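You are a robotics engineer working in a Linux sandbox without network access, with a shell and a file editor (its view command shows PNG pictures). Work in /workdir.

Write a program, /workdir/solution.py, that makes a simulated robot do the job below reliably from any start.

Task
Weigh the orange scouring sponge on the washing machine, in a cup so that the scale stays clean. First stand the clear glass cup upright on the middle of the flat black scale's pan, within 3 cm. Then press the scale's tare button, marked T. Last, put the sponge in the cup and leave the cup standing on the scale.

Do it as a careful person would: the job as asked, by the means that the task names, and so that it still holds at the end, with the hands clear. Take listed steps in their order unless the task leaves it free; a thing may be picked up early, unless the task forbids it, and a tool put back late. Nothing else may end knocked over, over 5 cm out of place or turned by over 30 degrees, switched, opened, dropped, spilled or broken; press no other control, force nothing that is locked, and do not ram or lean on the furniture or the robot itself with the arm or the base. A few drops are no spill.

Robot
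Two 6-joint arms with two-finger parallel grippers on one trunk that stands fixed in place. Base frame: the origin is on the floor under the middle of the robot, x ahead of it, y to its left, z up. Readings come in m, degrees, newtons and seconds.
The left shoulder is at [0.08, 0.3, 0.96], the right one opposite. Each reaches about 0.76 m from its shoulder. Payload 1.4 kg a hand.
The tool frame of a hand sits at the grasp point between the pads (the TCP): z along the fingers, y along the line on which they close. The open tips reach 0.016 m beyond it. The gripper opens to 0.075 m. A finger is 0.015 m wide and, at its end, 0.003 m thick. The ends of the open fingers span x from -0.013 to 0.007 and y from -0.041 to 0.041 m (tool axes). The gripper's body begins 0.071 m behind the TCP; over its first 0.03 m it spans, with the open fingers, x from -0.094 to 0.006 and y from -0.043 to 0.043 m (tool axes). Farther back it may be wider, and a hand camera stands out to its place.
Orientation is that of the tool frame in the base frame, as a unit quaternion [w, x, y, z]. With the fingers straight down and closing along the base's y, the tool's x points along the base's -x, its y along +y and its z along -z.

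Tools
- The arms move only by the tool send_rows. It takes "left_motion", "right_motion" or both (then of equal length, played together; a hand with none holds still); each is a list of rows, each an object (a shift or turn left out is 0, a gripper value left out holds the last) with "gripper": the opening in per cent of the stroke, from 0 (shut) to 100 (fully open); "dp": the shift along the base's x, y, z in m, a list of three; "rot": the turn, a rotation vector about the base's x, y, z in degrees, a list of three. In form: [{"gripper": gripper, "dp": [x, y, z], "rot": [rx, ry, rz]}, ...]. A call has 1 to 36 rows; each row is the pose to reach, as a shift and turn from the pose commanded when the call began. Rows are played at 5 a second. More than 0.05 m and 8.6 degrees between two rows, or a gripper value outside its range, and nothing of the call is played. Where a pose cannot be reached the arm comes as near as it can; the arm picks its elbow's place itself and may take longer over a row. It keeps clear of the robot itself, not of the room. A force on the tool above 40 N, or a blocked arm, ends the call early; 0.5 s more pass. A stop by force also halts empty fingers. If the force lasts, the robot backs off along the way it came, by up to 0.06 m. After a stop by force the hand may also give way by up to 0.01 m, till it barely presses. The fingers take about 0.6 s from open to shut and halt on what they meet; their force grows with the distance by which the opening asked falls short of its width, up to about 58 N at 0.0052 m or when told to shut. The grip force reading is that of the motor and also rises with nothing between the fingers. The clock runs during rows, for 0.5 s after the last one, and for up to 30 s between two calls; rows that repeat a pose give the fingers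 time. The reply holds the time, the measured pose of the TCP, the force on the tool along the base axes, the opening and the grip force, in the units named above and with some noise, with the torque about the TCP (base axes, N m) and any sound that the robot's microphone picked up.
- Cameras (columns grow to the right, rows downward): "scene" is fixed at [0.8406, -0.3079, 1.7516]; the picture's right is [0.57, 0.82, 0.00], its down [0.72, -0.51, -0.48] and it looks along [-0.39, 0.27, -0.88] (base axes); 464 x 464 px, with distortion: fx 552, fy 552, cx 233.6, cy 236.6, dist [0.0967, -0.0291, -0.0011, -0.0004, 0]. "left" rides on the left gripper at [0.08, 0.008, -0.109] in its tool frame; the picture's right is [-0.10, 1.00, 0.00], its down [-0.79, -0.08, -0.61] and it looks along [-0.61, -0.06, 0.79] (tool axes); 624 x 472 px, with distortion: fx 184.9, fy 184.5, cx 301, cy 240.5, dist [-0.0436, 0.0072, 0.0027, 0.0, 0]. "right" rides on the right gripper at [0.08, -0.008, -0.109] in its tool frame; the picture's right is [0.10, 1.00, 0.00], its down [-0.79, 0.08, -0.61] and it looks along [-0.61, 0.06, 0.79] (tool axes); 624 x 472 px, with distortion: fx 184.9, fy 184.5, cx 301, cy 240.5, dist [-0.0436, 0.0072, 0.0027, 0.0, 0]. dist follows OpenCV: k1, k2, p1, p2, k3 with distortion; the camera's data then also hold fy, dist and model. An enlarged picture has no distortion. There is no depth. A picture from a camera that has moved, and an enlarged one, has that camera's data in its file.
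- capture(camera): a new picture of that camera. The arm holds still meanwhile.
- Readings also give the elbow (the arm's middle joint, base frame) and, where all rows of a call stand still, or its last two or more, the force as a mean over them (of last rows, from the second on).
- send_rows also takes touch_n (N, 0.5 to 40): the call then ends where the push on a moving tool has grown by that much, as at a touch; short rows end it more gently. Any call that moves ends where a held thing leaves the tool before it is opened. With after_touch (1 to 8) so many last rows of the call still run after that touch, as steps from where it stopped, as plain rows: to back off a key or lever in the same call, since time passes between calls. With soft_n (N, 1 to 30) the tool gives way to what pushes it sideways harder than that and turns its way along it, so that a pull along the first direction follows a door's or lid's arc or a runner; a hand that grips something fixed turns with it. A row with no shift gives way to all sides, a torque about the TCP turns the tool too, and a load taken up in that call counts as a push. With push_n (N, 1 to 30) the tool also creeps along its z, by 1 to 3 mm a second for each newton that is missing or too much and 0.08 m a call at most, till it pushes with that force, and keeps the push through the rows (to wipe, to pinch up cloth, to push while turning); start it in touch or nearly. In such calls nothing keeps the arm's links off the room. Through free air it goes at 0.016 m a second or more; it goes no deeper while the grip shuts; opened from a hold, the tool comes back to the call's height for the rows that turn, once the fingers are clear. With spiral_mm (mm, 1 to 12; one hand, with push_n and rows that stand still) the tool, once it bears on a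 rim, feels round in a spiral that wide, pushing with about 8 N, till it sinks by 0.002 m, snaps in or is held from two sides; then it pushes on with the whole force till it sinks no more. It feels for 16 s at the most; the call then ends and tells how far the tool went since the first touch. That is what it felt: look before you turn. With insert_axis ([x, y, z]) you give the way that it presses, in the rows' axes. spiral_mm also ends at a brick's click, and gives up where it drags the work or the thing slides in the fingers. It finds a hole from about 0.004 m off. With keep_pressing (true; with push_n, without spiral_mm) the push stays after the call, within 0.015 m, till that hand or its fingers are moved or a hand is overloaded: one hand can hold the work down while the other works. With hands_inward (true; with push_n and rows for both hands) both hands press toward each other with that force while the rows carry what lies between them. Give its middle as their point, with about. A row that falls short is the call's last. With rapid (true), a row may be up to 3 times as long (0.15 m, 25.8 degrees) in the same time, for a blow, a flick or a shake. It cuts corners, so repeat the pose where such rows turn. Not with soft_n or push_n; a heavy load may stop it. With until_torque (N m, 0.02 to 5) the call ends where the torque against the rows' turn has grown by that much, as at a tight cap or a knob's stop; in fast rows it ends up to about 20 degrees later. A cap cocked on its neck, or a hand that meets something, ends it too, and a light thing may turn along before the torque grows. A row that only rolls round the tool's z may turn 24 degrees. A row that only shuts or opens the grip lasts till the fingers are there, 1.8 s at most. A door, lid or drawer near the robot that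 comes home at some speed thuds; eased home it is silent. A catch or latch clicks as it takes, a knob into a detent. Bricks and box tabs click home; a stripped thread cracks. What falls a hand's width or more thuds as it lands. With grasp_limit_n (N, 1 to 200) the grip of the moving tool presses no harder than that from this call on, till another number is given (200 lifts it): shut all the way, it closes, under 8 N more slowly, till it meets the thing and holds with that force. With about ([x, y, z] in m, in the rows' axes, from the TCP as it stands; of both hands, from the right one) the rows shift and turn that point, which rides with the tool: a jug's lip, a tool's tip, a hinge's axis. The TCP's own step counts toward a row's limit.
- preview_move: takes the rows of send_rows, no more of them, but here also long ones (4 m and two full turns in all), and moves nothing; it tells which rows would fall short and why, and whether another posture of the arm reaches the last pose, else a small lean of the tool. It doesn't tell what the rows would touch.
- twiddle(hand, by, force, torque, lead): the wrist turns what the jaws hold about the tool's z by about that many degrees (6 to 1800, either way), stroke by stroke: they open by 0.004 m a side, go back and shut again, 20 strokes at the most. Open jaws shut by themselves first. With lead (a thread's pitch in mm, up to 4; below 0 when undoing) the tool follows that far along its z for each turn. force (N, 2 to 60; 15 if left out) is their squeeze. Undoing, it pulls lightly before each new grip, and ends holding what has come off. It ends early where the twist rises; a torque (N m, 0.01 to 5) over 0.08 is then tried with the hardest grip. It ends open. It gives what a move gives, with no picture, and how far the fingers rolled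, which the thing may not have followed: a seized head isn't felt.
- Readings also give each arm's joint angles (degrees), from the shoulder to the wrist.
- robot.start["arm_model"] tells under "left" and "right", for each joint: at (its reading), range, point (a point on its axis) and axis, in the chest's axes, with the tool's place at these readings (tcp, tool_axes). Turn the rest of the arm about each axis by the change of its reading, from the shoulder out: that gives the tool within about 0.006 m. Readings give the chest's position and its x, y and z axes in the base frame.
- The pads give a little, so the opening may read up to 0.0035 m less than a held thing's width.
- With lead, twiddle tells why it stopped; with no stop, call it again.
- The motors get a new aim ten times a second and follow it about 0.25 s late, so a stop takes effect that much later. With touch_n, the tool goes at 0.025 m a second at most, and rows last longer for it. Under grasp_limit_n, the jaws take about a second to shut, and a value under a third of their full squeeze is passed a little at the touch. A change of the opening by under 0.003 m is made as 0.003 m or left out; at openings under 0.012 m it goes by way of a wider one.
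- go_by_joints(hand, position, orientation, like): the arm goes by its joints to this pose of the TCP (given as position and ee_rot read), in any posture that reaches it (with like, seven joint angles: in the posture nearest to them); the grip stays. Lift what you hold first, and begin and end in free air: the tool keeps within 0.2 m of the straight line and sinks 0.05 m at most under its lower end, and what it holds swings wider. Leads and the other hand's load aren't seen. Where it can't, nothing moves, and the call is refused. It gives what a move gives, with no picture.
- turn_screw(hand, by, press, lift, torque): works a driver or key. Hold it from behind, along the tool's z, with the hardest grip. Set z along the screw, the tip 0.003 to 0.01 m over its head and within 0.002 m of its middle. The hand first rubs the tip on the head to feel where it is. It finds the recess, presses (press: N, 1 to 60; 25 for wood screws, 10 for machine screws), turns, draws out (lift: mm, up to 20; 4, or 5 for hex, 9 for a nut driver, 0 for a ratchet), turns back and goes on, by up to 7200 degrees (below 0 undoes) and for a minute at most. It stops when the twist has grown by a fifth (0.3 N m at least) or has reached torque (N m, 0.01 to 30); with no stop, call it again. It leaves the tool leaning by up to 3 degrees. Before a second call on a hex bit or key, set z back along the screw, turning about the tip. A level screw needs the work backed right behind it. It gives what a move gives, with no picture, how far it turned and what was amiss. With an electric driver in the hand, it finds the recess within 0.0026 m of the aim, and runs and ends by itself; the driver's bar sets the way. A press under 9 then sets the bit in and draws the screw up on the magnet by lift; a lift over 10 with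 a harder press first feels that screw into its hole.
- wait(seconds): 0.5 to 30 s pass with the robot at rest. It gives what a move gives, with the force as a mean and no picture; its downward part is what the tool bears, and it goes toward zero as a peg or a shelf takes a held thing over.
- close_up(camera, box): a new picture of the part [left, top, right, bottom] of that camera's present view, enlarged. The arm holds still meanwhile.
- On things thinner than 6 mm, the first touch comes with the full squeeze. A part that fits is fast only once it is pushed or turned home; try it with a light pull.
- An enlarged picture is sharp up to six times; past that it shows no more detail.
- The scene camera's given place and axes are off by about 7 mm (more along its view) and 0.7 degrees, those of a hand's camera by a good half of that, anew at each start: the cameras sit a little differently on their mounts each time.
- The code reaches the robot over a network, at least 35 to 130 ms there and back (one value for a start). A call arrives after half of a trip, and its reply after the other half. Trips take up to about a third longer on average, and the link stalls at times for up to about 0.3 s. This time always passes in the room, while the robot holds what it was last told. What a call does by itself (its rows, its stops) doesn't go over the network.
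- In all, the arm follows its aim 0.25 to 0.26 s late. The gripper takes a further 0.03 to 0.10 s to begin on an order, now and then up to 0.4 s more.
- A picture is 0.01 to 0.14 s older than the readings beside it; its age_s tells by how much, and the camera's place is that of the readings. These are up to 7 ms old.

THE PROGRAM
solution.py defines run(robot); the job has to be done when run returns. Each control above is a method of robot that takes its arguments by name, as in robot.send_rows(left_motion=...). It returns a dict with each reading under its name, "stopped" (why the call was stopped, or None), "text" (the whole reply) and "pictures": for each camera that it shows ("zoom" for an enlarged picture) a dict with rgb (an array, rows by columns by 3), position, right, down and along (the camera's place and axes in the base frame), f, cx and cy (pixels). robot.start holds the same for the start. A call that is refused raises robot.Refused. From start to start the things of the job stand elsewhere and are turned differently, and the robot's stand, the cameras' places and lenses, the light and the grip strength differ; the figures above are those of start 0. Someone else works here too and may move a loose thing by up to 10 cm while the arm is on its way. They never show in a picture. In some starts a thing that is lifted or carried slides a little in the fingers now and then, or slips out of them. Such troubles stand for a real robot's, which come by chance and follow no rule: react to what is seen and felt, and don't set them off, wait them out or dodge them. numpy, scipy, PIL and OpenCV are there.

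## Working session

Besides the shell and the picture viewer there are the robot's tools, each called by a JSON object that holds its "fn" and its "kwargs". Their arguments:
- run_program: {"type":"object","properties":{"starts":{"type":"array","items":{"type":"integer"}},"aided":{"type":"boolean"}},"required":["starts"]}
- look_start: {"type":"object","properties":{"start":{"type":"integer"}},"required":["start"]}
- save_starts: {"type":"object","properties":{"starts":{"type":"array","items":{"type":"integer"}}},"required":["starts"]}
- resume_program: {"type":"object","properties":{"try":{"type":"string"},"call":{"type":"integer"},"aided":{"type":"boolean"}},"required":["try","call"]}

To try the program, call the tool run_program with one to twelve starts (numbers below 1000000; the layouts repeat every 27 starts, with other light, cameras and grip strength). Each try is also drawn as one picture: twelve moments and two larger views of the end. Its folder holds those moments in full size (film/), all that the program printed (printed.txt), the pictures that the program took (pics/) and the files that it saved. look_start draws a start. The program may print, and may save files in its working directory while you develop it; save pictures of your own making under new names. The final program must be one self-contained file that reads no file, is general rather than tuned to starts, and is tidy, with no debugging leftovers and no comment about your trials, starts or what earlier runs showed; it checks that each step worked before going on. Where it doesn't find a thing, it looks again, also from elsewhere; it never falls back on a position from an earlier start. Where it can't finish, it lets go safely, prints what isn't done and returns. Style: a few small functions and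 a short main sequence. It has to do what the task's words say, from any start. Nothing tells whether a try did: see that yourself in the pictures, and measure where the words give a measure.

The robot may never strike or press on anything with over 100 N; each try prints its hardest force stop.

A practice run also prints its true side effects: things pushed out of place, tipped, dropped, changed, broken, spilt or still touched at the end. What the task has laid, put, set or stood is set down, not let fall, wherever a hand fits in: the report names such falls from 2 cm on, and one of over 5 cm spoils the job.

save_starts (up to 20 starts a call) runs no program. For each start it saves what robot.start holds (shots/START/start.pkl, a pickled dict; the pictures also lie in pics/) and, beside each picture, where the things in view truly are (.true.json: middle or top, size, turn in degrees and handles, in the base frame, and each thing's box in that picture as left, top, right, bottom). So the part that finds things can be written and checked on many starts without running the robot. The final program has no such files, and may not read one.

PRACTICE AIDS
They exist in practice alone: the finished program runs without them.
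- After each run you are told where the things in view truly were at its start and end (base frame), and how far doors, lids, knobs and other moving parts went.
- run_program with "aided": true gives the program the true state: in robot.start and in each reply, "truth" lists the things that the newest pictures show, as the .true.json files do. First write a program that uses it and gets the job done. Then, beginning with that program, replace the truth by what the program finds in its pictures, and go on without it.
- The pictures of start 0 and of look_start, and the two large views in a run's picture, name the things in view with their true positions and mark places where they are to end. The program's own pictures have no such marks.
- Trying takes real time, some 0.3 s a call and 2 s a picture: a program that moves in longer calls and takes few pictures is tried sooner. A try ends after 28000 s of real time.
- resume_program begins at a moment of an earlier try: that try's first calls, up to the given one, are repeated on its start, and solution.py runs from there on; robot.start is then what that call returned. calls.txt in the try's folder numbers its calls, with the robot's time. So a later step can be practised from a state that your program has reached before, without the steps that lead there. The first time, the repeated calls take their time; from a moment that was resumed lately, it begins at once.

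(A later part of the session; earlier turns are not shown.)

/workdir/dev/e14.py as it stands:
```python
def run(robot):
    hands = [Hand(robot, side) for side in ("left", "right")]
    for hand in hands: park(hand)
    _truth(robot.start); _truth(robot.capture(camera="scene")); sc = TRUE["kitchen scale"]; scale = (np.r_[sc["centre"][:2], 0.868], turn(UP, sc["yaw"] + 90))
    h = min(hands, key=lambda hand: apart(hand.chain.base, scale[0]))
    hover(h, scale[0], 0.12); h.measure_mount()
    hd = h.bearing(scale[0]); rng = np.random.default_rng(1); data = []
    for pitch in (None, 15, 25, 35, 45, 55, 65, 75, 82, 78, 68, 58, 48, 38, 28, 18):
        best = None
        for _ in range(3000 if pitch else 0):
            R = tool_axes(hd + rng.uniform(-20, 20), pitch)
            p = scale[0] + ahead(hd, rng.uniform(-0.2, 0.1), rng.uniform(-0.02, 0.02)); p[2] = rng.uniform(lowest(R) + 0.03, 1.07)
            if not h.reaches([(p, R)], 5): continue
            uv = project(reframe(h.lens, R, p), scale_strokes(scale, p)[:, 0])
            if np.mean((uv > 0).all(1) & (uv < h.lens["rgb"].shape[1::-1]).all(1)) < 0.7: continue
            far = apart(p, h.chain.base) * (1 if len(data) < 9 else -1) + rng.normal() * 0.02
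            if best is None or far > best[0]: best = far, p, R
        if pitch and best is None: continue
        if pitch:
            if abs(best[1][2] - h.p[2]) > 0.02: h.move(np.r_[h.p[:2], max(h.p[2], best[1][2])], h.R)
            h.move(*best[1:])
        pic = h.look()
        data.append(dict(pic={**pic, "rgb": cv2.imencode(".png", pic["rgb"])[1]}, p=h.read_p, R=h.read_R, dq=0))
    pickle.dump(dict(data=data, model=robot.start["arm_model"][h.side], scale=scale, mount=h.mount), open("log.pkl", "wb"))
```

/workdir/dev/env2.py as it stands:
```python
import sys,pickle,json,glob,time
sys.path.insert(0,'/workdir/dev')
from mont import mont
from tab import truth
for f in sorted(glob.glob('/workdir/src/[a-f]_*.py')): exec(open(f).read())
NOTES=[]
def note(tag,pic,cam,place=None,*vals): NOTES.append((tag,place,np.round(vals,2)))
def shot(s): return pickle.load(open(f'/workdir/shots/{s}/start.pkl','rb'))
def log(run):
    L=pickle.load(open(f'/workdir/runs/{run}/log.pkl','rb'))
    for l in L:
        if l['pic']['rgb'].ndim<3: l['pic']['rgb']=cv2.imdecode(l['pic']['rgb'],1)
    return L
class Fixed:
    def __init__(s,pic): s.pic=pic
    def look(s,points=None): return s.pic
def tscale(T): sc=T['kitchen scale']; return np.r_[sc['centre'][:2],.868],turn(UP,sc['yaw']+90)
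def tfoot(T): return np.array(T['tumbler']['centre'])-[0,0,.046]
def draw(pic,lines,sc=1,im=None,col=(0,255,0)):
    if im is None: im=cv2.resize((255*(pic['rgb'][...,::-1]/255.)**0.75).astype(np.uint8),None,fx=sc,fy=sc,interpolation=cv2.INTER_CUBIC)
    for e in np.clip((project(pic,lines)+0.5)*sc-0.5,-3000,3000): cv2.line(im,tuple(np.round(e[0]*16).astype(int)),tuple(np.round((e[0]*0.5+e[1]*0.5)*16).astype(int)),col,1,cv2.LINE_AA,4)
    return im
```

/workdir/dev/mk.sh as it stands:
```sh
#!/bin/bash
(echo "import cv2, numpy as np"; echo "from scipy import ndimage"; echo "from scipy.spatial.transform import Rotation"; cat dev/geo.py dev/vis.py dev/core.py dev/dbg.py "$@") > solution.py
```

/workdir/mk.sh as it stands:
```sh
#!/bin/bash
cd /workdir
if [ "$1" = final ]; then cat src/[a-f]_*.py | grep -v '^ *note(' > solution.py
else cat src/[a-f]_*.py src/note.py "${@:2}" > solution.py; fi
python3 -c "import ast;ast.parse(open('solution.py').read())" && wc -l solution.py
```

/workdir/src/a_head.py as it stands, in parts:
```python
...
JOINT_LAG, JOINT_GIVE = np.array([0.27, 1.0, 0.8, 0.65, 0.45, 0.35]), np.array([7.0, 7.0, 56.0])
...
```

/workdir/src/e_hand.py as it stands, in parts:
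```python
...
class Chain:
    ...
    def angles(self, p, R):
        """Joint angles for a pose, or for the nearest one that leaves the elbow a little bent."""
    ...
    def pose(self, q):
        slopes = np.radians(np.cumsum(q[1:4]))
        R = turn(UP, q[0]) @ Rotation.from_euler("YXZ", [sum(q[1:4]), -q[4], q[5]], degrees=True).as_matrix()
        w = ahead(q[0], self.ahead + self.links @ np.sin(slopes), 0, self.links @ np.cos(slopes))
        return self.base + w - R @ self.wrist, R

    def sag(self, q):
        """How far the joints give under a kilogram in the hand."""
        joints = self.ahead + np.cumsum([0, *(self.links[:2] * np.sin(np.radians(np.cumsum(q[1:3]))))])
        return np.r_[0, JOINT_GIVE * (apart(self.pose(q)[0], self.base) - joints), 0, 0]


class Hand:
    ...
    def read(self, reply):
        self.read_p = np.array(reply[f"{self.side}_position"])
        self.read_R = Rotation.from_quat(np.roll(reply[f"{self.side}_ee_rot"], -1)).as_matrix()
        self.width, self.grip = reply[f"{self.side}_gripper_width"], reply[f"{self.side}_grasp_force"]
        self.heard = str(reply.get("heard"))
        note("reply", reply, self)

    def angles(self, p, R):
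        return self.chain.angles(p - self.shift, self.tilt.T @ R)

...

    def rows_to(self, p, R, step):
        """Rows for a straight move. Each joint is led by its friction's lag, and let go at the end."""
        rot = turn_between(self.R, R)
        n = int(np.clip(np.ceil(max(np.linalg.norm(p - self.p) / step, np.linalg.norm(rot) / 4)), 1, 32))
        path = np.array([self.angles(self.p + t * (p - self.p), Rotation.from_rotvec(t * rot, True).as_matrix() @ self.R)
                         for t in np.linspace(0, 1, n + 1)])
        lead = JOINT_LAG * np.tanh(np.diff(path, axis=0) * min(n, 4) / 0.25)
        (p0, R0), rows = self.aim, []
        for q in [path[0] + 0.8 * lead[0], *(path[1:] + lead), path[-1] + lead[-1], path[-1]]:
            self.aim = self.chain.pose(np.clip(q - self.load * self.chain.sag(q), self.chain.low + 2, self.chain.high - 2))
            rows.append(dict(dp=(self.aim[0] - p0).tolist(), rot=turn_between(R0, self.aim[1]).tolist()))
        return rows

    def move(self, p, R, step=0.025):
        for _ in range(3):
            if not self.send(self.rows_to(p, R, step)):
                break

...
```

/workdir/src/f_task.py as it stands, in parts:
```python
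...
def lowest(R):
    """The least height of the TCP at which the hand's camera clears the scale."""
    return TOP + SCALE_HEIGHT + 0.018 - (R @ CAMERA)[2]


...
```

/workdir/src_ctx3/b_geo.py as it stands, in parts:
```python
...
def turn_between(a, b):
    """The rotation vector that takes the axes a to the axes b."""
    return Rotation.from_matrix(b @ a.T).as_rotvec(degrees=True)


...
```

{"fn": "run_program", "kwargs": {"starts": [1,14,19,26,17], "aided": true}}

```text
start 1: the program ran to its end; ended at 88 s after 45 calls; force stops 0; side effects: cover flap is still touched; picture: runs/025_start1/film.png
truly, at the start (base frame, m): tumbler middle [0.722, 0.351, 0.896], turned 111.0 degrees; kitchen scale pan top [0.678, 0.17, 0.868], turned -90.0 degrees; kitchen scale tare button middle [0.574, 0.115, 0.869], slid to -0.0 (shut 0.0, open 0.002); scouring sponge middle [0.684, 0.023, 0.884]; tumbler top [0.722, 0.351, 0.862], turned 111.0 degrees; detergent drawer middle [0.557, 0.353, 0.767], slid to -0.0 (shut 0.0, open 0.13); washing machine programme dial middle [0.499, 0.155, 0.768], turned to 0.0 degrees (shut 0.0, open 300.0); washing machine start button middle [0.503, -0.095, 0.776], slid to -0.0 (shut 0.0, open 0.004); kitchen scale middle [0.66, 0.17, 0.859], turned -90.0 degrees; soap basket middle [0.685, 0.022, 0.88], turned -78.0 degrees; hand soap bottle middle [0.73, -0.078, 0.922], turned -90.0 degrees; hand soap pump middle [0.73, -0.096, 1.025], slid to -0.0 (shut 0.0, open 0.013)
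truly, at the end (base frame, m): tumbler middle [0.722, 0.351, 0.896], turned 111.0 degrees; kitchen scale pan top [0.694, 0.168, 0.868], turned -91.0 degrees; kitchen scale tare button middle [0.59, 0.114, 0.869], slid to -0.0 (shut 0.0, open 0.002); scouring sponge middle [0.684, 0.023, 0.884]; tumbler top [0.722, 0.351, 0.862], turned 111.0 degrees; washing machine programme dial middle [0.499, 0.155, 0.768], turned to 0.0 degrees (shut 0.0, open 300.0); detergent drawer middle [0.557, 0.353, 0.767], slid to -0.0 (shut 0.0, open 0.13); kitchen scale middle [0.676, 0.168, 0.859], turned -91.0 degrees; soap basket middle [0.685, 0.022, 0.88], turned -78.0 degrees; washing machine start button middle [0.503, -0.095, 0.776], slid to -0.0 (shut 0.0, open 0.004); washing machine door middle [0.496, 0.154, 0.455], turned to 0.0 degrees (shut 0.0, open 92.0); hand soap bottle middle [0.73, -0.078, 0.922], turned -90.0 degrees; washer cover flap middle [0.46, 0.163, 0.417], its own corners [[0.433, 0.463, 0.0], [0.394, -0.115, 0.0], [0.498, -0.135, 0.847], [0.498, 0.445, 0.847]], 11% lying open
truly, parts that move: kitchen scale tare button slides from 0 (shut) to 2 (open) mm: -0 at the start, -0 to 1.1 on the way, -0 at the end; detergent drawer slides from 0 (shut) to 130 (open) mm: -0 at the start, -0 to -0 on the way, -0 at the end; washing machine programme dial turns from 0 (shut) to 300 (open) degrees: 0 at the start, 0 to 0 on the way, 0 at the end; washing machine start button slides from 0 (shut) to 4 (open) mm: -0 at the start, -0 to -0 on the way, -0 at the end; hand soap pump slides from 0 (shut) to 13 (open) mm: -0 at the start, -0 to -0 on the way, -0 at the end; washing machine door turns from 0 (shut) to 92 (open) degrees: -0 at the start, -0 to -0 on the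 way, 0 at the end

start 14: the program crashed; ended at 22 s after 13 calls; force stops 0; side effects: scale is still touched; picture: runs/025_start14/film.png
truly, at the start (base frame, m): tumbler middle [0.623, 0.391, 0.896], turned -64.0 degrees; kitchen scale pan top [0.678, 0.17, 0.868], turned -90.0 degrees; kitchen scale tare button middle [0.574, 0.115, 0.869], slid to -0.0 (shut 0.0, open 0.002); scouring sponge middle [0.684, 0.023, 0.884]; tumbler top [0.623, 0.391, 0.862], turned -64.0 degrees; detergent drawer middle [0.557, 0.353, 0.767], slid to -0.0 (shut 0.0, open 0.13); washing machine programme dial middle [0.499, 0.155, 0.768], turned to 0.0 degrees (shut 0.0, open 300.0); washing machine start button middle [0.503, -0.095, 0.776], slid to -0.0 (shut 0.0, open 0.004); kitchen scale middle [0.66, 0.17, 0.859], turned -90.0 degrees; soap basket middle [0.685, 0.022, 0.88], turned -78.0 degrees; hand soap bottle middle [0.73, -0.078, 0.922], turned -90.0 degrees; hand soap pump middle [0.73, -0.096, 1.025], slid to -0.0 (shut 0.0, open 0.013)
truly, at the end (base frame, m): tumbler middle [0.623, 0.391, 0.896], turned -64.0 degrees; kitchen scale pan top [0.678, 0.17, 0.868], turned -90.0 degrees; kitchen scale tare button middle [0.574, 0.115, 0.869], slid to -0.0 (shut 0.0, open 0.002); scouring sponge middle [0.684, 0.023, 0.884]; tumbler top [0.623, 0.391, 0.862], turned -64.0 degrees; kitchen scale middle [0.66, 0.17, 0.859], turned -90.0 degrees; washing machine programme dial middle [0.499, 0.155, 0.768], turned to 0.0 degrees (shut 0.0, open 300.0); soap basket middle [0.685, 0.022, 0.88], turned -78.0 degrees; detergent drawer middle [0.557, 0.353, 0.767], slid to -0.0 (shut 0.0, open 0.13); hand soap bottle middle [0.73, -0.078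, 0.922], turned -90.0 degrees; washing machine start button middle [0.503, -0.095, 0.776], slid to -0.0 (shut 0.0, open 0.004); hand soap pump middle [0.73, -0.096, 1.025], slid to -0.0 (shut 0.0, open 0.013); washing powder box middle [0.817, -0.072, 0.956], turned -90.0 degrees; rag box middle [0.965, 0.015, 0.951], turned -90.0 degrees; washing machine door middle [0.496, 0.154, 0.455], turned to -0.0 degrees (shut 0.0, open 92.0)
truly, parts that move: kitchen scale tare button slides from 0 (shut) to 2 (open) mm: -0 at the start, -0 to -0 on the way, -0 at the end; detergent drawer slides from 0 (shut) to 130 (open) mm: -0 at the start, -0 to -0 on the way, -0 at the end; washing machine programme dial turns from 0 (shut) to 300 (open) degrees: 0 at the start, 0 to 0 on the way, 0 at the end; washing machine start button slides from 0 (shut) to 4 (open) mm: -0 at the start, -0 to -0 on the way, -0 at the end; hand soap pump slides from 0 (shut) to 13 (open) mm: -0 at the start, -0 to -0 on the way, -0 at the end; washing machine door turns from 0 (shut) to 92 (open) degrees: -0 at the start, -0 to -0 on the way, -0 at the end
Traceback (most recent call last):
  File "solution.py", line 911, in run
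    h.move(*best[1:])
    ~~~~~~^^^^^^^^^^^
  File "solution.py", line 448, in move
    if not self.send(self.rows_to(p, R, step)):
           ~~~~~~~~~^^^^^^^^^^^^^^^^^^^^^^^^^^
  File "solution.py", line 421, in send
    reply = self.robot.send_rows(**{f"{self.side}_motion": rows}, **options)
Refused: row 1 steps farther than a row can; nothing moved

start 19: the program crashed; ended at 17 s after 10 calls; force stops 0; side effects: scale is still touched; picture: runs/025_start19/film.png
truly, at the start (base frame, m): tumbler middle [0.684, 0.404, 0.896], turned -1.0 degrees; kitchen scale pan top [0.628, 0.22, 0.868], turned -90.0 degrees; kitchen scale tare button middle [0.524, 0.165, 0.869], slid to -0.0 (shut 0.0, open 0.002); scouring sponge middle [0.634, 0.073, 0.884]; tumbler top [0.684, 0.404, 0.862], turned -1.0 degrees; washing machine programme dial middle [0.449, 0.205, 0.768], turned to 0.0 degrees (shut 0.0, open 300.0); detergent drawer middle [0.507, 0.403, 0.767], slid to -0.0 (shut 0.0, open 0.13); kitchen scale middle [0.61, 0.22, 0.859], turned -90.0 degrees; washing machine start button middle [0.453, -0.045, 0.776], slid to -0.0 (shut 0.0, open 0.004); soap basket middle [0.635, 0.072, 0.88], turned -78.0 degrees; hand soap bottle middle [0.68, -0.028, 0.922], turned -90.0 degrees; hand soap pump middle [0.68, -0.046, 1.025], slid to -0.0 (shut 0.0, open 0.013); washing machine door middle [0.446, 0.204, 0.455], turned to -0.0 degrees (shut 0.0, open 92.0)
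truly, at the end (base frame, m): tumbler middle [0.684, 0.404, 0.896], turned -1.0 degrees; kitchen scale pan top [0.628, 0.22, 0.868], turned -90.0 degrees; kitchen scale tare button middle [0.524, 0.165, 0.869], slid to -0.0 (shut 0.0, open 0.002); scouring sponge middle [0.634, 0.073, 0.884]; tumbler top [0.684, 0.404, 0.862], turned -1.0 degrees; kitchen scale middle [0.61, 0.22, 0.859], turned -90.0 degrees; washing machine programme dial middle [0.449, 0.205, 0.768], turned to 0.0 degrees (shut 0.0, open 300.0); soap basket middle [0.635, 0.072, 0.88], turned -78.0 degrees; detergent drawer middle [0.507, 0.403, 0.767], slid to -0.0 (shut 0.0, open 0.13); hand soap bottle middle [0.68, -0.028, 0.922], turned -90.0 degrees; washing machine start button middle [0.453, -0.045, 0.776], slid to -0.0 (shut 0.0, open 0.004); washing powder box middle [0.767, -0.022, 0.956], turned -90.0 degrees; hand soap pump middle [0.68, -0.046, 1.025], slid to -0.0 (shut 0.0, open 0.013); rag box middle [0.915, 0.065, 0.951], turned -90.0 degrees; washing machine door middle [0.446, 0.204, 0.455], turned to -0.0 degrees (shut 0.0, open 92.0)
truly, parts that move: kitchen scale tare button slides from 0 (shut) to 2 (open) mm: -0 at the start, -0 to -0 on the way, -0 at the end; washing machine programme dial turns from 0 (shut) to 300 (open) degrees: 0 at the start, 0 to 0 on the way, 0 at the end; detergent drawer slides from 0 (shut) to 130 (open) mm: -0 at the start, -0 to -0 on the way, -0 at the end; washing machine start button slides from 0 (shut) to 4 (open) mm: -0 at the start, -0 to -0 on the way, -0 at the end; hand soap pump slides from 0 (shut) to 13 (open) mm: -0 at the start, -0 to -0 on the way, -0 at the end; washing machine door turns from 0 (shut) to 92 (open) degrees: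 -0 at the start, -0 to -0 on the way, -0 at the end
Traceback (most recent call last):
  File "solution.py", line 910, in run
    if abs(best[1][2] - h.p[2]) > 0.02: h.move(np.r_[h.p[:2], max(h.p[2], best[1][2])], h.R)
                                        ~~~~~~^^^^^^^^^^^^^^^^^^^^^^^^^^^^^^^^^^^^^^^^^^^^^^
  File "solution.py", line 448, in move
    if not self.send(self.rows_to(p, R, step)):
           ~~~~~~~~~^^^^^^^^^^^^^^^^^^^^^^^^^^
  File "solution.py", line 421, in send
    reply = self.robot.send_rows(**{f"{self.side}_motion": rows}, **options)
Refused: row 1 steps farther than a row can; nothing moved

start 26: the program crashed; ended at 17 s after 10 calls; force stops 0; side effects: scale is still touched; picture: runs/025_start26/film.png
truly, at the start (base frame, m): tumbler middle [0.78, -0.04, 0.896], turned 105.0 degrees; kitchen scale pan top [0.6, -0.147, 0.868], turned -135.0 degrees; kitchen scale tare button middle [0.487, -0.112, 0.869], slid to -0.0 (shut 0.0, open 0.002); scouring sponge middle [0.5, -0.255, 0.884]; tumbler top [0.78, -0.04, 0.862], turned 105.0 degrees; hand soap bottle middle [0.461, -0.359, 0.922], turned -135.0 degrees; soap basket middle [0.5, -0.257, 0.88], turned -123.0 degrees; hand soap pump middle [0.448, -0.372, 1.025], slid to -0.0 (shut 0.0, open 0.013); washing powder box middle [0.527, -0.416, 0.956], turned -135.0 degrees; kitchen scale middle [0.587, -0.134, 0.859], turned -135.0 degrees; washing machine programme dial middle [0.463, -0.031, 0.768], turned to 0.0 degrees (shut 0.0, open 300.0); rag box middle [0.693, -0.46, 0.951], turned -135.0 degrees; detergent drawer middle [0.644, 0.068, 0.767], slid to -0.0 (shut 0.0, open 0.13)
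truly, at the end (base frame, m): tumbler middle [0.78, -0.04, 0.896], turned 105.0 degrees; kitchen scale pan top [0.6, -0.147, 0.868], turned -135.0 degrees; kitchen scale tare button middle [0.487, -0.112, 0.869], slid to -0.0 (shut 0.0, open 0.002); scouring sponge middle [0.5, -0.255, 0.884]; tumbler top [0.78, -0.04, 0.862], turned 105.0 degrees; kitchen scale middle [0.587, -0.134, 0.859], turned -135.0 degrees; soap basket middle [0.5, -0.257, 0.88], turned -123.0 degrees; washing machine programme dial middle [0.463, -0.031, 0.768], turned to 0.0 degrees (shut 0.0, open 300.0); hand soap bottle middle [0.461, -0.359, 0.922], turned -135.0 degrees; washing powder box middle [0.527, -0.416, 0.956], turned -135.0 degrees; hand soap pump middle [0.448, -0.372, 1.025], slid to -0.0 (shut 0.0, open 0.013); detergent drawer middle [0.644, 0.068, 0.767], slid to -0.0 (shut 0.0, open 0.13); rag box middle [0.693, -0.46, 0.951], turned -135.0 degrees
truly, parts that move: kitchen scale tare button slides from 0 (shut) to 2 (open) mm: -0 at the start, -0 to -0 on the way, -0 at the end; hand soap pump slides from 0 (shut) to 13 (open) mm: -0 at the start, -0 to -0 on the way, -0 at the end; washing machine programme dial turns from 0 (shut) to 300 (open) degrees: 0 at the start, 0 to 0 on the way, 0 at the end; detergent drawer slides from 0 (shut) to 130 (open) mm: -0 at the start, -0 to -0 on the way, -0 at the end
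Traceback (most recent call last):
  File "solution.py", line 910, in run
    if abs(best[1][2] - h.p[2]) > 0.02: h.move(np.r_[h.p[:2], max(h.p[2], best[1][2])], h.R)
                                        ~~~~~~^^^^^^^^^^^^^^^^^^^^^^^^^^^^^^^^^^^^^^^^^^^^^^
  File "solution.py", line 448, in move
    if not self.send(self.rows_to(p, R, step)):
           ~~~~~~~~~^^^^^^^^^^^^^^^^^^^^^^^^^^
  File "solution.py", line 421, in send
    reply = self.robot.send_rows(**{f"{self.side}_motion": rows}, **options)
Refused: row 1 steps farther than a row can; nothing moved

start 17: the program crashed; ended at 16 s after 10 calls; force stops 0; side effects: scale is still touched; picture: runs/025_start17/film.png
truly, at the start (base frame, m): tumbler middle [0.759, 0.02, 0.896], turned -12.0 degrees; kitchen scale pan top [0.6, -0.147, 0.868], turned -135.0 degrees; kitchen scale tare button middle [0.487, -0.112, 0.869], slid to -0.0 (shut 0.0, open 0.002); scouring sponge middle [0.5, -0.255, 0.884]; tumbler top [0.759, 0.02, 0.862], turned -12.0 degrees; hand soap bottle middle [0.461, -0.359, 0.922], turned -135.0 degrees; soap basket middle [0.5, -0.257, 0.88], turned -123.0 degrees; hand soap pump middle [0.448, -0.372, 1.025], slid to -0.0 (shut 0.0, open 0.013); washing powder box middle [0.527, -0.416, 0.956], turned -135.0 degrees; kitchen scale middle [0.587, -0.134, 0.859], turned -135.0 degrees; washing machine programme dial middle [0.463, -0.031, 0.768], turned to 0.0 degrees (shut 0.0, open 300.0); rag box middle [0.693, -0.46, 0.951], turned -135.0 degrees; detergent drawer middle [0.644, 0.068, 0.767], slid to -0.0 (shut 0.0, open 0.13)
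truly, at the end (base frame, m): tumbler middle [0.759, 0.02, 0.896], turned -12.0 degrees; kitchen scale pan top [0.6, -0.147, 0.868], turned -135.0 degrees; kitchen scale tare button middle [0.487, -0.112, 0.869], slid to -0.0 (shut 0.0, open 0.002); scouring sponge middle [0.5, -0.255, 0.884]; tumbler top [0.759, 0.02, 0.862], turned -12.0 degrees; kitchen scale middle [0.587, -0.134, 0.859], turned -135.0 degrees; soap basket middle [0.5, -0.257, 0.88], turned -123.0 degrees; washing machine programme dial middle [0.463, -0.031, 0.768], turned to 0.0 degrees (shut 0.0, open 300.0); hand soap bottle middle [0.461, -0.359, 0.922], turned -135.0 degrees; washing powder box middle [0.527, -0.416, 0.956], turned -135.0 degrees; hand soap pump middle [0.448, -0.372, 1.025], slid to -0.0 (shut 0.0, open 0.013); detergent drawer middle [0.644, 0.068, 0.767], slid to -0.0 (shut 0.0, open 0.13); rag box middle [0.693, -0.46, 0.951], turned -135.0 degrees
truly, parts that move: kitchen scale tare button slides from 0 (shut) to 2 (open) mm: -0 at the start, -0 to -0 on the way, -0 at the end; hand soap pump slides from 0 (shut) to 13 (open) mm: -0 at the start, -0 to -0 on the way, -0 at the end; washing machine programme dial turns from 0 (shut) to 300 (open) degrees: 0 at the start, 0 to 0 on the way, 0 at the end; detergent drawer slides from 0 (shut) to 130 (open) mm: -0 at the start, -0 to -0 on the way, -0 at the end
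Traceback (most recent call last):
  File "solution.py", line 910, in run
    if abs(best[1][2] - h.p[2]) > 0.02: h.move(np.r_[h.p[:2], max(h.p[2], best[1][2])], h.R)
                                        ~~~~~~^^^^^^^^^^^^^^^^^^^^^^^^^^^^^^^^^^^^^^^^^^^^^^
  File "solution.py", line 448, in move
    if not self.send(self.rows_to(p, R, step)):
           ~~~~~~~~~^^^^^^^^^^^^^^^^^^^^^^^^^^
  File "solution.py", line 421, in send
    reply = self.robot.send_rows(**{f"{self.side}_motion": rows}, **options)
Refused: row 1 steps farther than a row can; nothing moved
```

```bash
cd /workdir && python3 - <<'E'
import re
s=open('src/e_hand.py').read()
old=s[s.index("    def rows_to"):s.index("    def move")]
new='''    def rows_to(self, p, R, step):
        """Rows for a straight move. Each joint is led by its friction's lag, and let go at the end."""
        rot = turn_between(self.R, R)
        n = int(np.clip(np.ceil(max(np.linalg.norm(p - self.p) / step, np.linalg.norm(rot) / 4)), 1, 28))
        path = np.array([self.angles(self.p + t * (p - self.p), Rotation.from_rotvec(t * rot, True).as_matrix() @ self.R)
                         for t in np.linspace(0, 1, n + 1)])
        lead = JOINT_LAG * np.tanh(np.diff(path, axis=0) * min(n, 4) / 0.25)
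        first, *rest = (q - self.load * self.chain.sag(q)
                        for q in [path[0] + 0.8 * lead[0], *(path[1:] + lead), path[-1] + lead[-1], path[-1]])
        gap = max(np.linalg.norm(self.read_p - self.aim[0]) / 0.02, np.linalg.norm(turn_between(self.read_R, self.aim[1])) / 4)
        (p0, R0), rows = self.aim, []
        for q in [*np.linspace(self.chain.angles(p0, R0), first, 2 + int(min(gap, 5)))[1:], *rest]:
            self.aim = self.chain.pose(np.clip(q, self.chain.low + 2, self.chain.high - 2))
            rows.append(dict(dp=(self.aim[0] - p0).tolist(), rot=turn_between(R0, self.aim[1]).tolist()))
        return rows

'''
open('src/e_hand.py','w').write(s.replace(old,new))
s=open('dev/e14.py').read()
s=s.replace("rng.uniform(lowest(R) + 0.03, 1.07)","rng.uniform(max(0.94, lowest(R) + 0.035), 1.07)")
open('dev/e14.py','w').write(s)
E
bash mk.sh dbg dev/e14.py
```

```text
917 solution.py
```

{"fn": "run_program", "kwargs": {"starts": [1,14,26,17], "aided": true}}

```text
start 1: the program ran to its end; ended at 81 s after 42 calls; force stops 0; side effects: none; picture: runs/026_start1/film.png
truly, at the start (base frame, m): tumbler middle [0.722, 0.351, 0.896], turned 111.0 degrees; kitchen scale pan top [0.678, 0.17, 0.868], turned -90.0 degrees; kitchen scale tare button middle [0.574, 0.115, 0.869], slid to -0.0 (shut 0.0, open 0.002); scouring sponge middle [0.684, 0.023, 0.884]; tumbler top [0.722, 0.351, 0.862], turned 111.0 degrees; detergent drawer middle [0.557, 0.353, 0.767], slid to -0.0 (shut 0.0, open 0.13); washing machine programme dial middle [0.499, 0.155, 0.768], turned to 0.0 degrees (shut 0.0, open 300.0); washing machine start button middle [0.503, -0.095, 0.776], slid to -0.0 (shut 0.0, open 0.004); kitchen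 scale middle [0.66, 0.17, 0.859], turned -90.0 degrees; soap basket middle [0.685, 0.022, 0.88], turned -78.0 degrees; hand soap bottle middle [0.73, -0.078, 0.922], turned -90.0 degrees; hand soap pump middle [0.73, -0.096, 1.025], slid to -0.0 (shut 0.0, open 0.013)
truly, at the end (base frame, m): tumbler middle [0.722, 0.351, 0.896], turned 111.0 degrees; kitchen scale pan top [0.678, 0.17, 0.868], turned -90.0 degrees; kitchen scale tare button middle [0.574, 0.115, 0.869], slid to -0.0 (shut 0.0, open 0.002); scouring sponge middle [0.684, 0.023, 0.884]; tumbler top [0.722, 0.351, 0.862], turned 111.0 degrees; kitchen scale middle [0.66, 0.17, 0.859], turned -90.0 degrees; washing machine programme dial middle [0.499, 0.155, 0.768], turned to 0.0 degrees (shut 0.0, open 300.0); soap basket middle [0.685, 0.022, 0.88], turned -78.0 degrees; detergent drawer middle [0.557, 0.353, 0.767], slid to -0.0 (shut 0.0, open 0.13); hand soap pump middle [0.73, -0.096, 1.025], slid to -0.0 (shut 0.0, open 0.013); hand soap bottle middle [0.73, -0.078, 0.922], turned -90.0 degrees; washing machine start button middle [0.503, -0.095, 0.776], slid to -0.0 (shut 0.0, open 0.004); washing powder box middle [0.817, -0.072, 0.956], turned -90.0 degrees
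truly, parts that move: kitchen scale tare button slides from 0 (shut) to 2 (open) mm: -0 at the start, -0 to -0 on the way, -0 at the end; detergent drawer slides from 0 (shut) to 130 (open) mm: -0 at the start, -0 to -0 on the way, -0 at the end; washing machine programme dial turns from 0 (shut) to 300 (open) degrees: 0 at the start, 0 to 0 on the way, 0 at the end; washing machine start button slides from 0 (shut) to 4 (open) mm: -0 at the start, -0 to -0 on the way, -0 at the end; hand soap pump slides from 0 (shut) to 13 (open) mm: -0 at the start, -0 to -0 on the way, -0 at the end

start 14: the program ran to its end; ended at 83 s after 42 calls; force stops 0; side effects: none; picture: runs/026_start14/film.png
truly, at the start (base frame, m): tumbler middle [0.623, 0.391, 0.896], turned -64.0 degrees; kitchen scale pan top [0.678, 0.17, 0.868], turned -90.0 degrees; kitchen scale tare button middle [0.574, 0.115, 0.869], slid to -0.0 (shut 0.0, open 0.002); scouring sponge middle [0.684, 0.023, 0.884]; tumbler top [0.623, 0.391, 0.862], turned -64.0 degrees; detergent drawer middle [0.557, 0.353, 0.767], slid to -0.0 (shut 0.0, open 0.13); washing machine programme dial middle [0.499, 0.155, 0.768], turned to 0.0 degrees (shut 0.0, open 300.0); washing machine start button middle [0.503, -0.095, 0.776], slid to -0.0 (shut 0.0, open 0.004); kitchen scale middle [0.66, 0.17, 0.859], turned -90.0 degrees; soap basket middle [0.685, 0.022, 0.88], turned -78.0 degrees; hand soap bottle middle [0.73, -0.078, 0.922], turned -90.0 degrees; hand soap pump middle [0.73, -0.096, 1.025], slid to -0.0 (shut 0.0, open 0.013)
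truly, at the end (base frame, m): tumbler middle [0.623, 0.391, 0.896], turned -64.0 degrees; kitchen scale pan top [0.678, 0.17, 0.868], turned -90.0 degrees; kitchen scale tare button middle [0.574, 0.115, 0.869], slid to -0.0 (shut 0.0, open 0.002); scouring sponge middle [0.684, 0.023, 0.884]; tumbler top [0.623, 0.391, 0.862], turned -64.0 degrees; kitchen scale middle [0.66, 0.17, 0.859], turned -90.0 degrees; washing machine programme dial middle [0.499, 0.155, 0.768], turned to 0.0 degrees (shut 0.0, open 300.0); detergent drawer middle [0.557, 0.353, 0.767], slid to -0.0 (shut 0.0, open 0.13); soap basket middle [0.685, 0.022, 0.88], turned -78.0 degrees; washing machine start button middle [0.503, -0.095, 0.776], slid to -0.0 (shut 0.0, open 0.004); hand soap pump middle [0.73, -0.096, 1.025], slid to -0.0 (shut 0.0, open 0.013); hand soap bottle middle [0.73, -0.078, 0.922], turned -90.0 degrees; washing powder box middle [0.817, -0.072, 0.956], turned -90.0 degrees
truly, parts that move: kitchen scale tare button slides from 0 (shut) to 2 (open) mm: -0 at the start, -0 to -0 on the way, -0 at the end; detergent drawer slides from 0 (shut) to 130 (open) mm: -0 at the start, -0 to -0 on the way, -0 at the end; washing machine programme dial turns from 0 (shut) to 300 (open) degrees: 0 at the start, 0 to 0 on the way, 0 at the end; washing machine start button slides from 0 (shut) to 4 (open) mm: -0 at the start, -0 to -0 on the way, -0 at the end; hand soap pump slides from 0 (shut) to 13 (open) mm: -0 at the start, -0 to -0 on the way, -0 at the end

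start 26: the program ran to its end; ended at 85 s after 42 calls; force stops 0; side effects: none; picture: runs/026_start26/film.png
truly, at the start (base frame, m): tumbler middle [0.78, -0.04, 0.896], turned 105.0 degrees; kitchen scale pan top [0.6, -0.147, 0.868], turned -135.0 degrees; kitchen scale tare button middle [0.487, -0.112, 0.869], slid to -0.0 (shut 0.0, open 0.002); scouring sponge middle [0.5, -0.255, 0.884]; tumbler top [0.78, -0.04, 0.862], turned 105.0 degrees; hand soap bottle middle [0.461, -0.359, 0.922], turned -135.0 degrees; soap basket middle [0.5, -0.257, 0.88], turned -123.0 degrees; hand soap pump middle [0.448, -0.372, 1.025], slid to -0.0 (shut 0.0, open 0.013); washing powder box middle [0.527, -0.416, 0.956], turned -135.0 degrees; kitchen scale middle [0.587, -0.134, 0.859], turned -135.0 degrees; washing machine programme dial middle [0.463, -0.031, 0.768], turned to 0.0 degrees (shut 0.0, open 300.0); rag box middle [0.693, -0.46, 0.951], turned -135.0 degrees; detergent drawer middle [0.644, 0.068, 0.767], slid to -0.0 (shut 0.0, open 0.13)
truly, at the end (base frame, m): tumbler middle [0.78, -0.04, 0.896], turned 105.0 degrees; kitchen scale pan top [0.6, -0.147, 0.868], turned -135.0 degrees; kitchen scale tare button middle [0.487, -0.112, 0.869], slid to -0.0 (shut 0.0, open 0.002); scouring sponge middle [0.519, -0.272, 0.884]; tumbler top [0.78, -0.04, 0.862], turned 105.0 degrees; soap basket middle [0.519, -0.273, 0.88], turned -124.0 degrees; hand soap bottle middle [0.461, -0.359, 0.922], turned -135.0 degrees; hand soap pump middle [0.448, -0.372, 1.025], slid to -0.0 (shut 0.0, open 0.013); kitchen scale middle [0.587, -0.134, 0.859], turned -135.0 degrees; washing machine start button middle [0.288, -0.211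, 0.776], slid to -0.0 (shut 0.0, open 0.004); washing powder box middle [0.527, -0.416, 0.956], turned -135.0 degrees; washing machine programme dial middle [0.463, -0.031, 0.768], turned to 0.0 degrees (shut 0.0, open 300.0); rag box middle [0.693, -0.46, 0.951], turned -135.0 degrees; detergent drawer middle [0.644, 0.068, 0.767], slid to -0.0 (shut 0.0, open 0.13); large basin middle [0.682, -0.451, 1.213], turned -135.0 degrees
truly, parts that move: kitchen scale tare button slides from 0 (shut) to 2 (open) mm: -0 at the start, -0 to -0 on the way, -0 at the end; hand soap pump slides from 0 (shut) to 13 (open) mm: -0 at the start, -0 to -0 on the way, -0 at the end; washing machine programme dial turns from 0 (shut) to 300 (open) degrees: 0 at the start, 0 to 0 on the way, 0 at the end; detergent drawer slides from 0 (shut) to 130 (open) mm: -0 at the start, -0 to -0 on the way, -0 at the end; washing machine start button slides from 0 (shut) to 4 (open) mm: -0 at the start, -0 to -0 on the way, -0 at the end

start 17: the program ran to its end; ended at 85 s after 42 calls; force stops 0; side effects: none; picture: runs/026_start17/film.png
truly, at the start (base frame, m): tumbler middle [0.759, 0.02, 0.896], turned -12.0 degrees; kitchen scale pan top [0.6, -0.147, 0.868], turned -135.0 degrees; kitchen scale tare button middle [0.487, -0.112, 0.869], slid to -0.0 (shut 0.0, open 0.002); scouring sponge middle [0.5, -0.255, 0.884]; tumbler top [0.759, 0.02, 0.862], turned -12.0 degrees; hand soap bottle middle [0.461, -0.359, 0.922], turned -135.0 degrees; soap basket middle [0.5, -0.257, 0.88], turned -123.0 degrees; hand soap pump middle [0.448, -0.372, 1.025], slid to -0.0 (shut 0.0, open 0.013); washing powder box middle [0.527, -0.416, 0.956], turned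 -135.0 degrees; kitchen scale middle [0.587, -0.134, 0.859], turned -135.0 degrees; washing machine programme dial middle [0.463, -0.031, 0.768], turned to 0.0 degrees (shut 0.0, open 300.0); rag box middle [0.693, -0.46, 0.951], turned -135.0 degrees; detergent drawer middle [0.644, 0.068, 0.767], slid to -0.0 (shut 0.0, open 0.13)
truly, at the end (base frame, m): tumbler middle [0.759, 0.02, 0.896], turned -12.0 degrees; kitchen scale pan top [0.6, -0.147, 0.868], turned -135.0 degrees; kitchen scale tare button middle [0.487, -0.112, 0.869], slid to -0.0 (shut 0.0, open 0.002); scouring sponge middle [0.508, -0.26, 0.884]; tumbler top [0.759, 0.02, 0.862], turned -12.0 degrees; soap basket middle [0.508, -0.261, 0.88], turned -122.0 degrees; hand soap bottle middle [0.461, -0.359, 0.922], turned -135.0 degrees; hand soap pump middle [0.448, -0.372, 1.025], slid to -0.0 (shut 0.0, open 0.013); kitchen scale middle [0.587, -0.134, 0.859], turned -135.0 degrees; washing powder box middle [0.527, -0.416, 0.956], turned -135.0 degrees; washing machine programme dial middle [0.463, -0.031, 0.768], turned to 0.0 degrees (shut 0.0, open 300.0); rag box middle [0.693, -0.46, 0.951], turned -135.0 degrees; detergent drawer middle [0.644, 0.068, 0.767], slid to -0.0 (shut 0.0, open 0.13); large basin middle [0.682, -0.451, 1.213], turned -135.0 degrees
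truly, parts that move: kitchen scale tare button slides from 0 (shut) to 2 (open) mm: -0 at the start, -0 to -0 on the way, -0 at the end; hand soap pump slides from 0 (shut) to 13 (open) mm: -0 at the start, -0 to -0 on the way, -0 at the end; washing machine programme dial turns from 0 (shut) to 300 (open) degrees: 0 at the start, 0 to 0 on the way, 0 at the end; detergent drawer slides from 0 (shut) to 130 (open) mm: -0 at the start, -0 to -0 on the way, -0 at the end
```

```bash
cd /workdir && python3 dev/cal2.py 026_start1 026_start14 026_start26 026_start17 | cut -c1-150
```

```text
026_start1 3
pitch 35 q [-12.  47.  32.  66.  -7.   9.] err [ 6. -8. 10.] [-0.6 -5.5  1.1] dq [ -0.9  -5.7  10.  -10.1   0.8  -1.9] 0.62
pitch 25 q [-11.  57.  15.  83.  -1.   2.] err [16. -8.  2.] [-0.6 -5.3  1.1] dq [ -0.8  -4.6   9.7 -10.4   0.3  -1.9] 0.77
pitch 15 q [-10.  52.  20.  93.   1.  -4.] err [14. -8.  1.] [-0.1 -5.6  1.2] dq [ -0.9  -4.9   9.5 -10.1   0.6  -2.1] 0.67
026_start14 12
pitch 63 q [ -6.  31.  78.   8. -19.   9.] err [  1.  -3. -13.] [3.5 1.7 0.2] dq [-1.3  1.6 -1.6  2.5  3.   2.5] 0.61
pitch 55 q [ -5.   2. 107.  17. -23.  15.] err [  2.   3. -10.] [ 3.1  1.7 -0.1] dq [-0.6  1.8 -1.6  2.3  2.3  2.3] 0.65
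pitch 53 q [ -8.  37.  58.  32. -18.  13.] err [  2.   0. -12.] [ 3.3  1.8 -0.3] dq [-0.8  2.4 -3.1  3.2  2.4  2.3] 0.69
pitch 45 q [-18.   4. 106.  26.  17. -16.] err [-3.  3. -6.] [ 3.4  3.4 -0.8] dq [-0.8  1.6 -1.5  2.5  2.4  2.4] 0.67
pitch 45 q [-13.  38.  53.  44.   5.  -4.] err [-1.  1. -8.] [ 3.7  3.1 -1. ] dq [-0.8  2.8 -4.1  4.2  2.5  2.7] 0.86
pitch 37 q [-9. 10. 69. 64. -9. 12.] err [-2.  3. -3.] [ 3.6  2.4 -1.5] dq [-0.8  2.  -2.9  3.8  2.5  2.7] 0.9
pitch 34 q [-12.  48.  32.  66.  -6.   9.] err [-2.  0. -7.] [ 3.4  2.4 -1.8] dq [-0.9  3.4 -5.5  4.8  2.4  2.6] 0.93
pitch 27 q [-11.  18.  58.  77.  -5.   9.] err [-3.  4. -1.] [ 3.5  2.5 -2.2] dq [-0.8  1.9 -3.   3.7  2.5  2.8] 0.94
pitch 26 q [-12.  44.  19.  91.  -0.   0.] err [-5.  4. -4.] [ 3.5  2.9 -2.2] dq [-0.7  4.2 -7.5  6.1  2.6  2.8] 0.98
pitch 25 q [-11.  57.  16.  83.  -1.   2.] err [-7.  4. -7.] [ 3.3  3.1 -2.3] dq [-0.6  3.4 -5.5  5.1  2.4  2.9] 0.87
pitch 18 q [-13.  34.  35.  93.   2.  -6.] err [-4.  3. -0.] [ 3.2  2.8 -2.8] dq [-0.9  2.9 -5.1  4.8  2.5  2.8] 0.96
pitch 15 q [-10.  54.  16.  95.   1.  -3.] err [-8.  3. -3.] [ 3.1  3.  -3. ] dq [-0.8  3.5 -6.1  5.6  2.5  2.9] 0.86
026_start26 9
pitch 56 q [ 27. -18. 120.  22. -18.  12.] err [  4.  -2. -13.] [-2.5  3.4  0.2] dq [ 0.6  3.6 -1.2  0.4 -1.8 -1.8] 0.75
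pitch 54 q [16. 30. 73. 22.  9. -6.] err [  1.  -3. -13.] [-1.6  3.   0.4] dq [ 0.1  2.6 -3.2  3.7 -0.8 -1.5] 0.62
pitch 48 q [ 18. -10. 102.  41.   0.  -0.] err [ -1.  -2. -11.] [-2.4  2.8  0.6] dq [ 0.6  1.9 -0.6  1.4 -1.6 -1.7] 0.75
pitch 37 q [ 21.  -4.  85.  62. -10.  12.] err [-4. -3. -8.] [-2.5  2.8  1. ] dq [ 0.6  1.1 -0.2  1.6 -1.8 -1.8] 0.8
pitch 35 q [16. 48. 36. 61.  3. -4.] err [-2. -2. -9.] [-1.9  2.9  1. ] dq [ 0.3  3.4 -5.2  4.7 -1.2 -1.6] 0.72
pitch 27 q [18.  2. 93. 57.  2. -4.] err [-6. -5. -2.] [-2.4  3.3  1.8] dq [ 0.2  1.6 -2.2  3.9 -1.4 -2.5] 0.65
pitch 20 q [18. 31. 40. 89.  0.  0.] err [-4. -3. -3.] [-2.1  2.7  1.4] dq [ 0.4  2.  -2.8  3.4 -1.7 -1.6] 0.78
pitch 17 q [18. 12. 77. 74. -6. 18.] err [-5. -3. -2.] [-2.4  2.9  1.6] dq [ 0.6  1.6 -1.6  2.8 -2.  -1.6] 0.72
pitch 14 q [19. 51. 26. 89.  2. -6.] err [-5. -5. -5.] [-2.   2.7  1. ] dq [ 0.2  2.6 -3.7  3.8 -1.8 -1.3] 0.63
026_start17 14
pitch 77 q [ 21. -29. 130.   2. -14.   3.] err [-2. -0. -5.] [ 2.2  0.3 -0.1] dq [-0.8 -0.2  0.5  0.4  1.2  2. ] 0.66
pitch 64 q [ 29. -22. 129.   9. -29.  13.] err [ 3.  2. -3.] [ 1.6  0.2 -1. ] dq [ 0.4  1.2 -1.   1.1 -0.5  2.3] 0.67
pitch 64 q [15. 21. 94.  1. 15. -7.] err [-4. -3. -3.] [ 2.4  2.1 -0.8] dq [-0.8  0.  -0.4  1.9  1.   2.2] 0.63
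pitch 56 q [ 27. -18. 120.  22. -18.  12.] err [ 1.  1. -5.] [ 1.8  0.2 -0.9] dq [-0.3  0.9  0.1 -0.2  0.5  1.9] 0.79
pitch 54 q [16. 30. 73. 22.  9. -6.] err [-2. -1. -3.] [ 2.2  1.7 -1.1] dq [-0.5  0.4 -0.8  1.7  0.8  2.2] 0.62
pitch 48 q [ 19. -10. 102.  40.   0.   0.] err [-3.  1. -3.] [ 1.6  1.  -1.6] dq [-0.1  0.  -0.   1.  -0.   2.2] 0.83
pitch 43 q [ 22.  39.  55.  43. -13.  13.] err [-2. -1. -3.] [ 1.8  0.4 -1.7] dq [-0.4  0.3 -0.3  0.9  0.4  2.2] 0.64
pitch 37 q [21. -3. 84. 63. -9. 12.] err [-4.  1. -2.] [ 1.3  0.4 -1.9] dq [ 0.  -0.3  0.3  0.8 -0.1  2.4] 0.82
pitch 35 q [16. 48. 37. 61.  3. -4.] err [-2. -1. -2.] [ 1.7  1.2 -2. ] dq [-0.4  1.  -1.7  1.8  0.5  2.2] 0.72
pitch 27 q [18.  2. 93. 57.  2. -4.] err [-4.  0.  0.] [ 0.7  1.3 -2. ] dq [-0.1  0.2 -0.6  1.6 -0.2  2. ] 0.78
pitch 24 q [17. 57. 17. 82. -1.  2.] err [-1. -0. -2.] [ 1.   1.1 -2.6] dq [-0.2  2.8 -5.2  3.6 -0.1  2.6] 0.81
pitch 20 q [18. 31. 40. 90. -0.  0.] err [-3. -1.  0.] [ 0.7  0.9 -2.5] dq [-0.3  0.3 -0.6  1.2 -0.1  2.3] 0.83
pitch 17 q [18. 12. 77. 74. -6. 18.] err [-3. -1.  0.] [ 0.5  0.7 -2.7] dq [-0.3  0.1 -0.3  1.1 -0.2  2.4] 0.69
pitch 15 q [19. 51. 25. 89.  2. -6.] err [-2. -1. -1.] [ 0.3  1.1 -2.8] dq [-0.2  1.2 -2.1  1.9 -0.4  2.6] 0.69
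```

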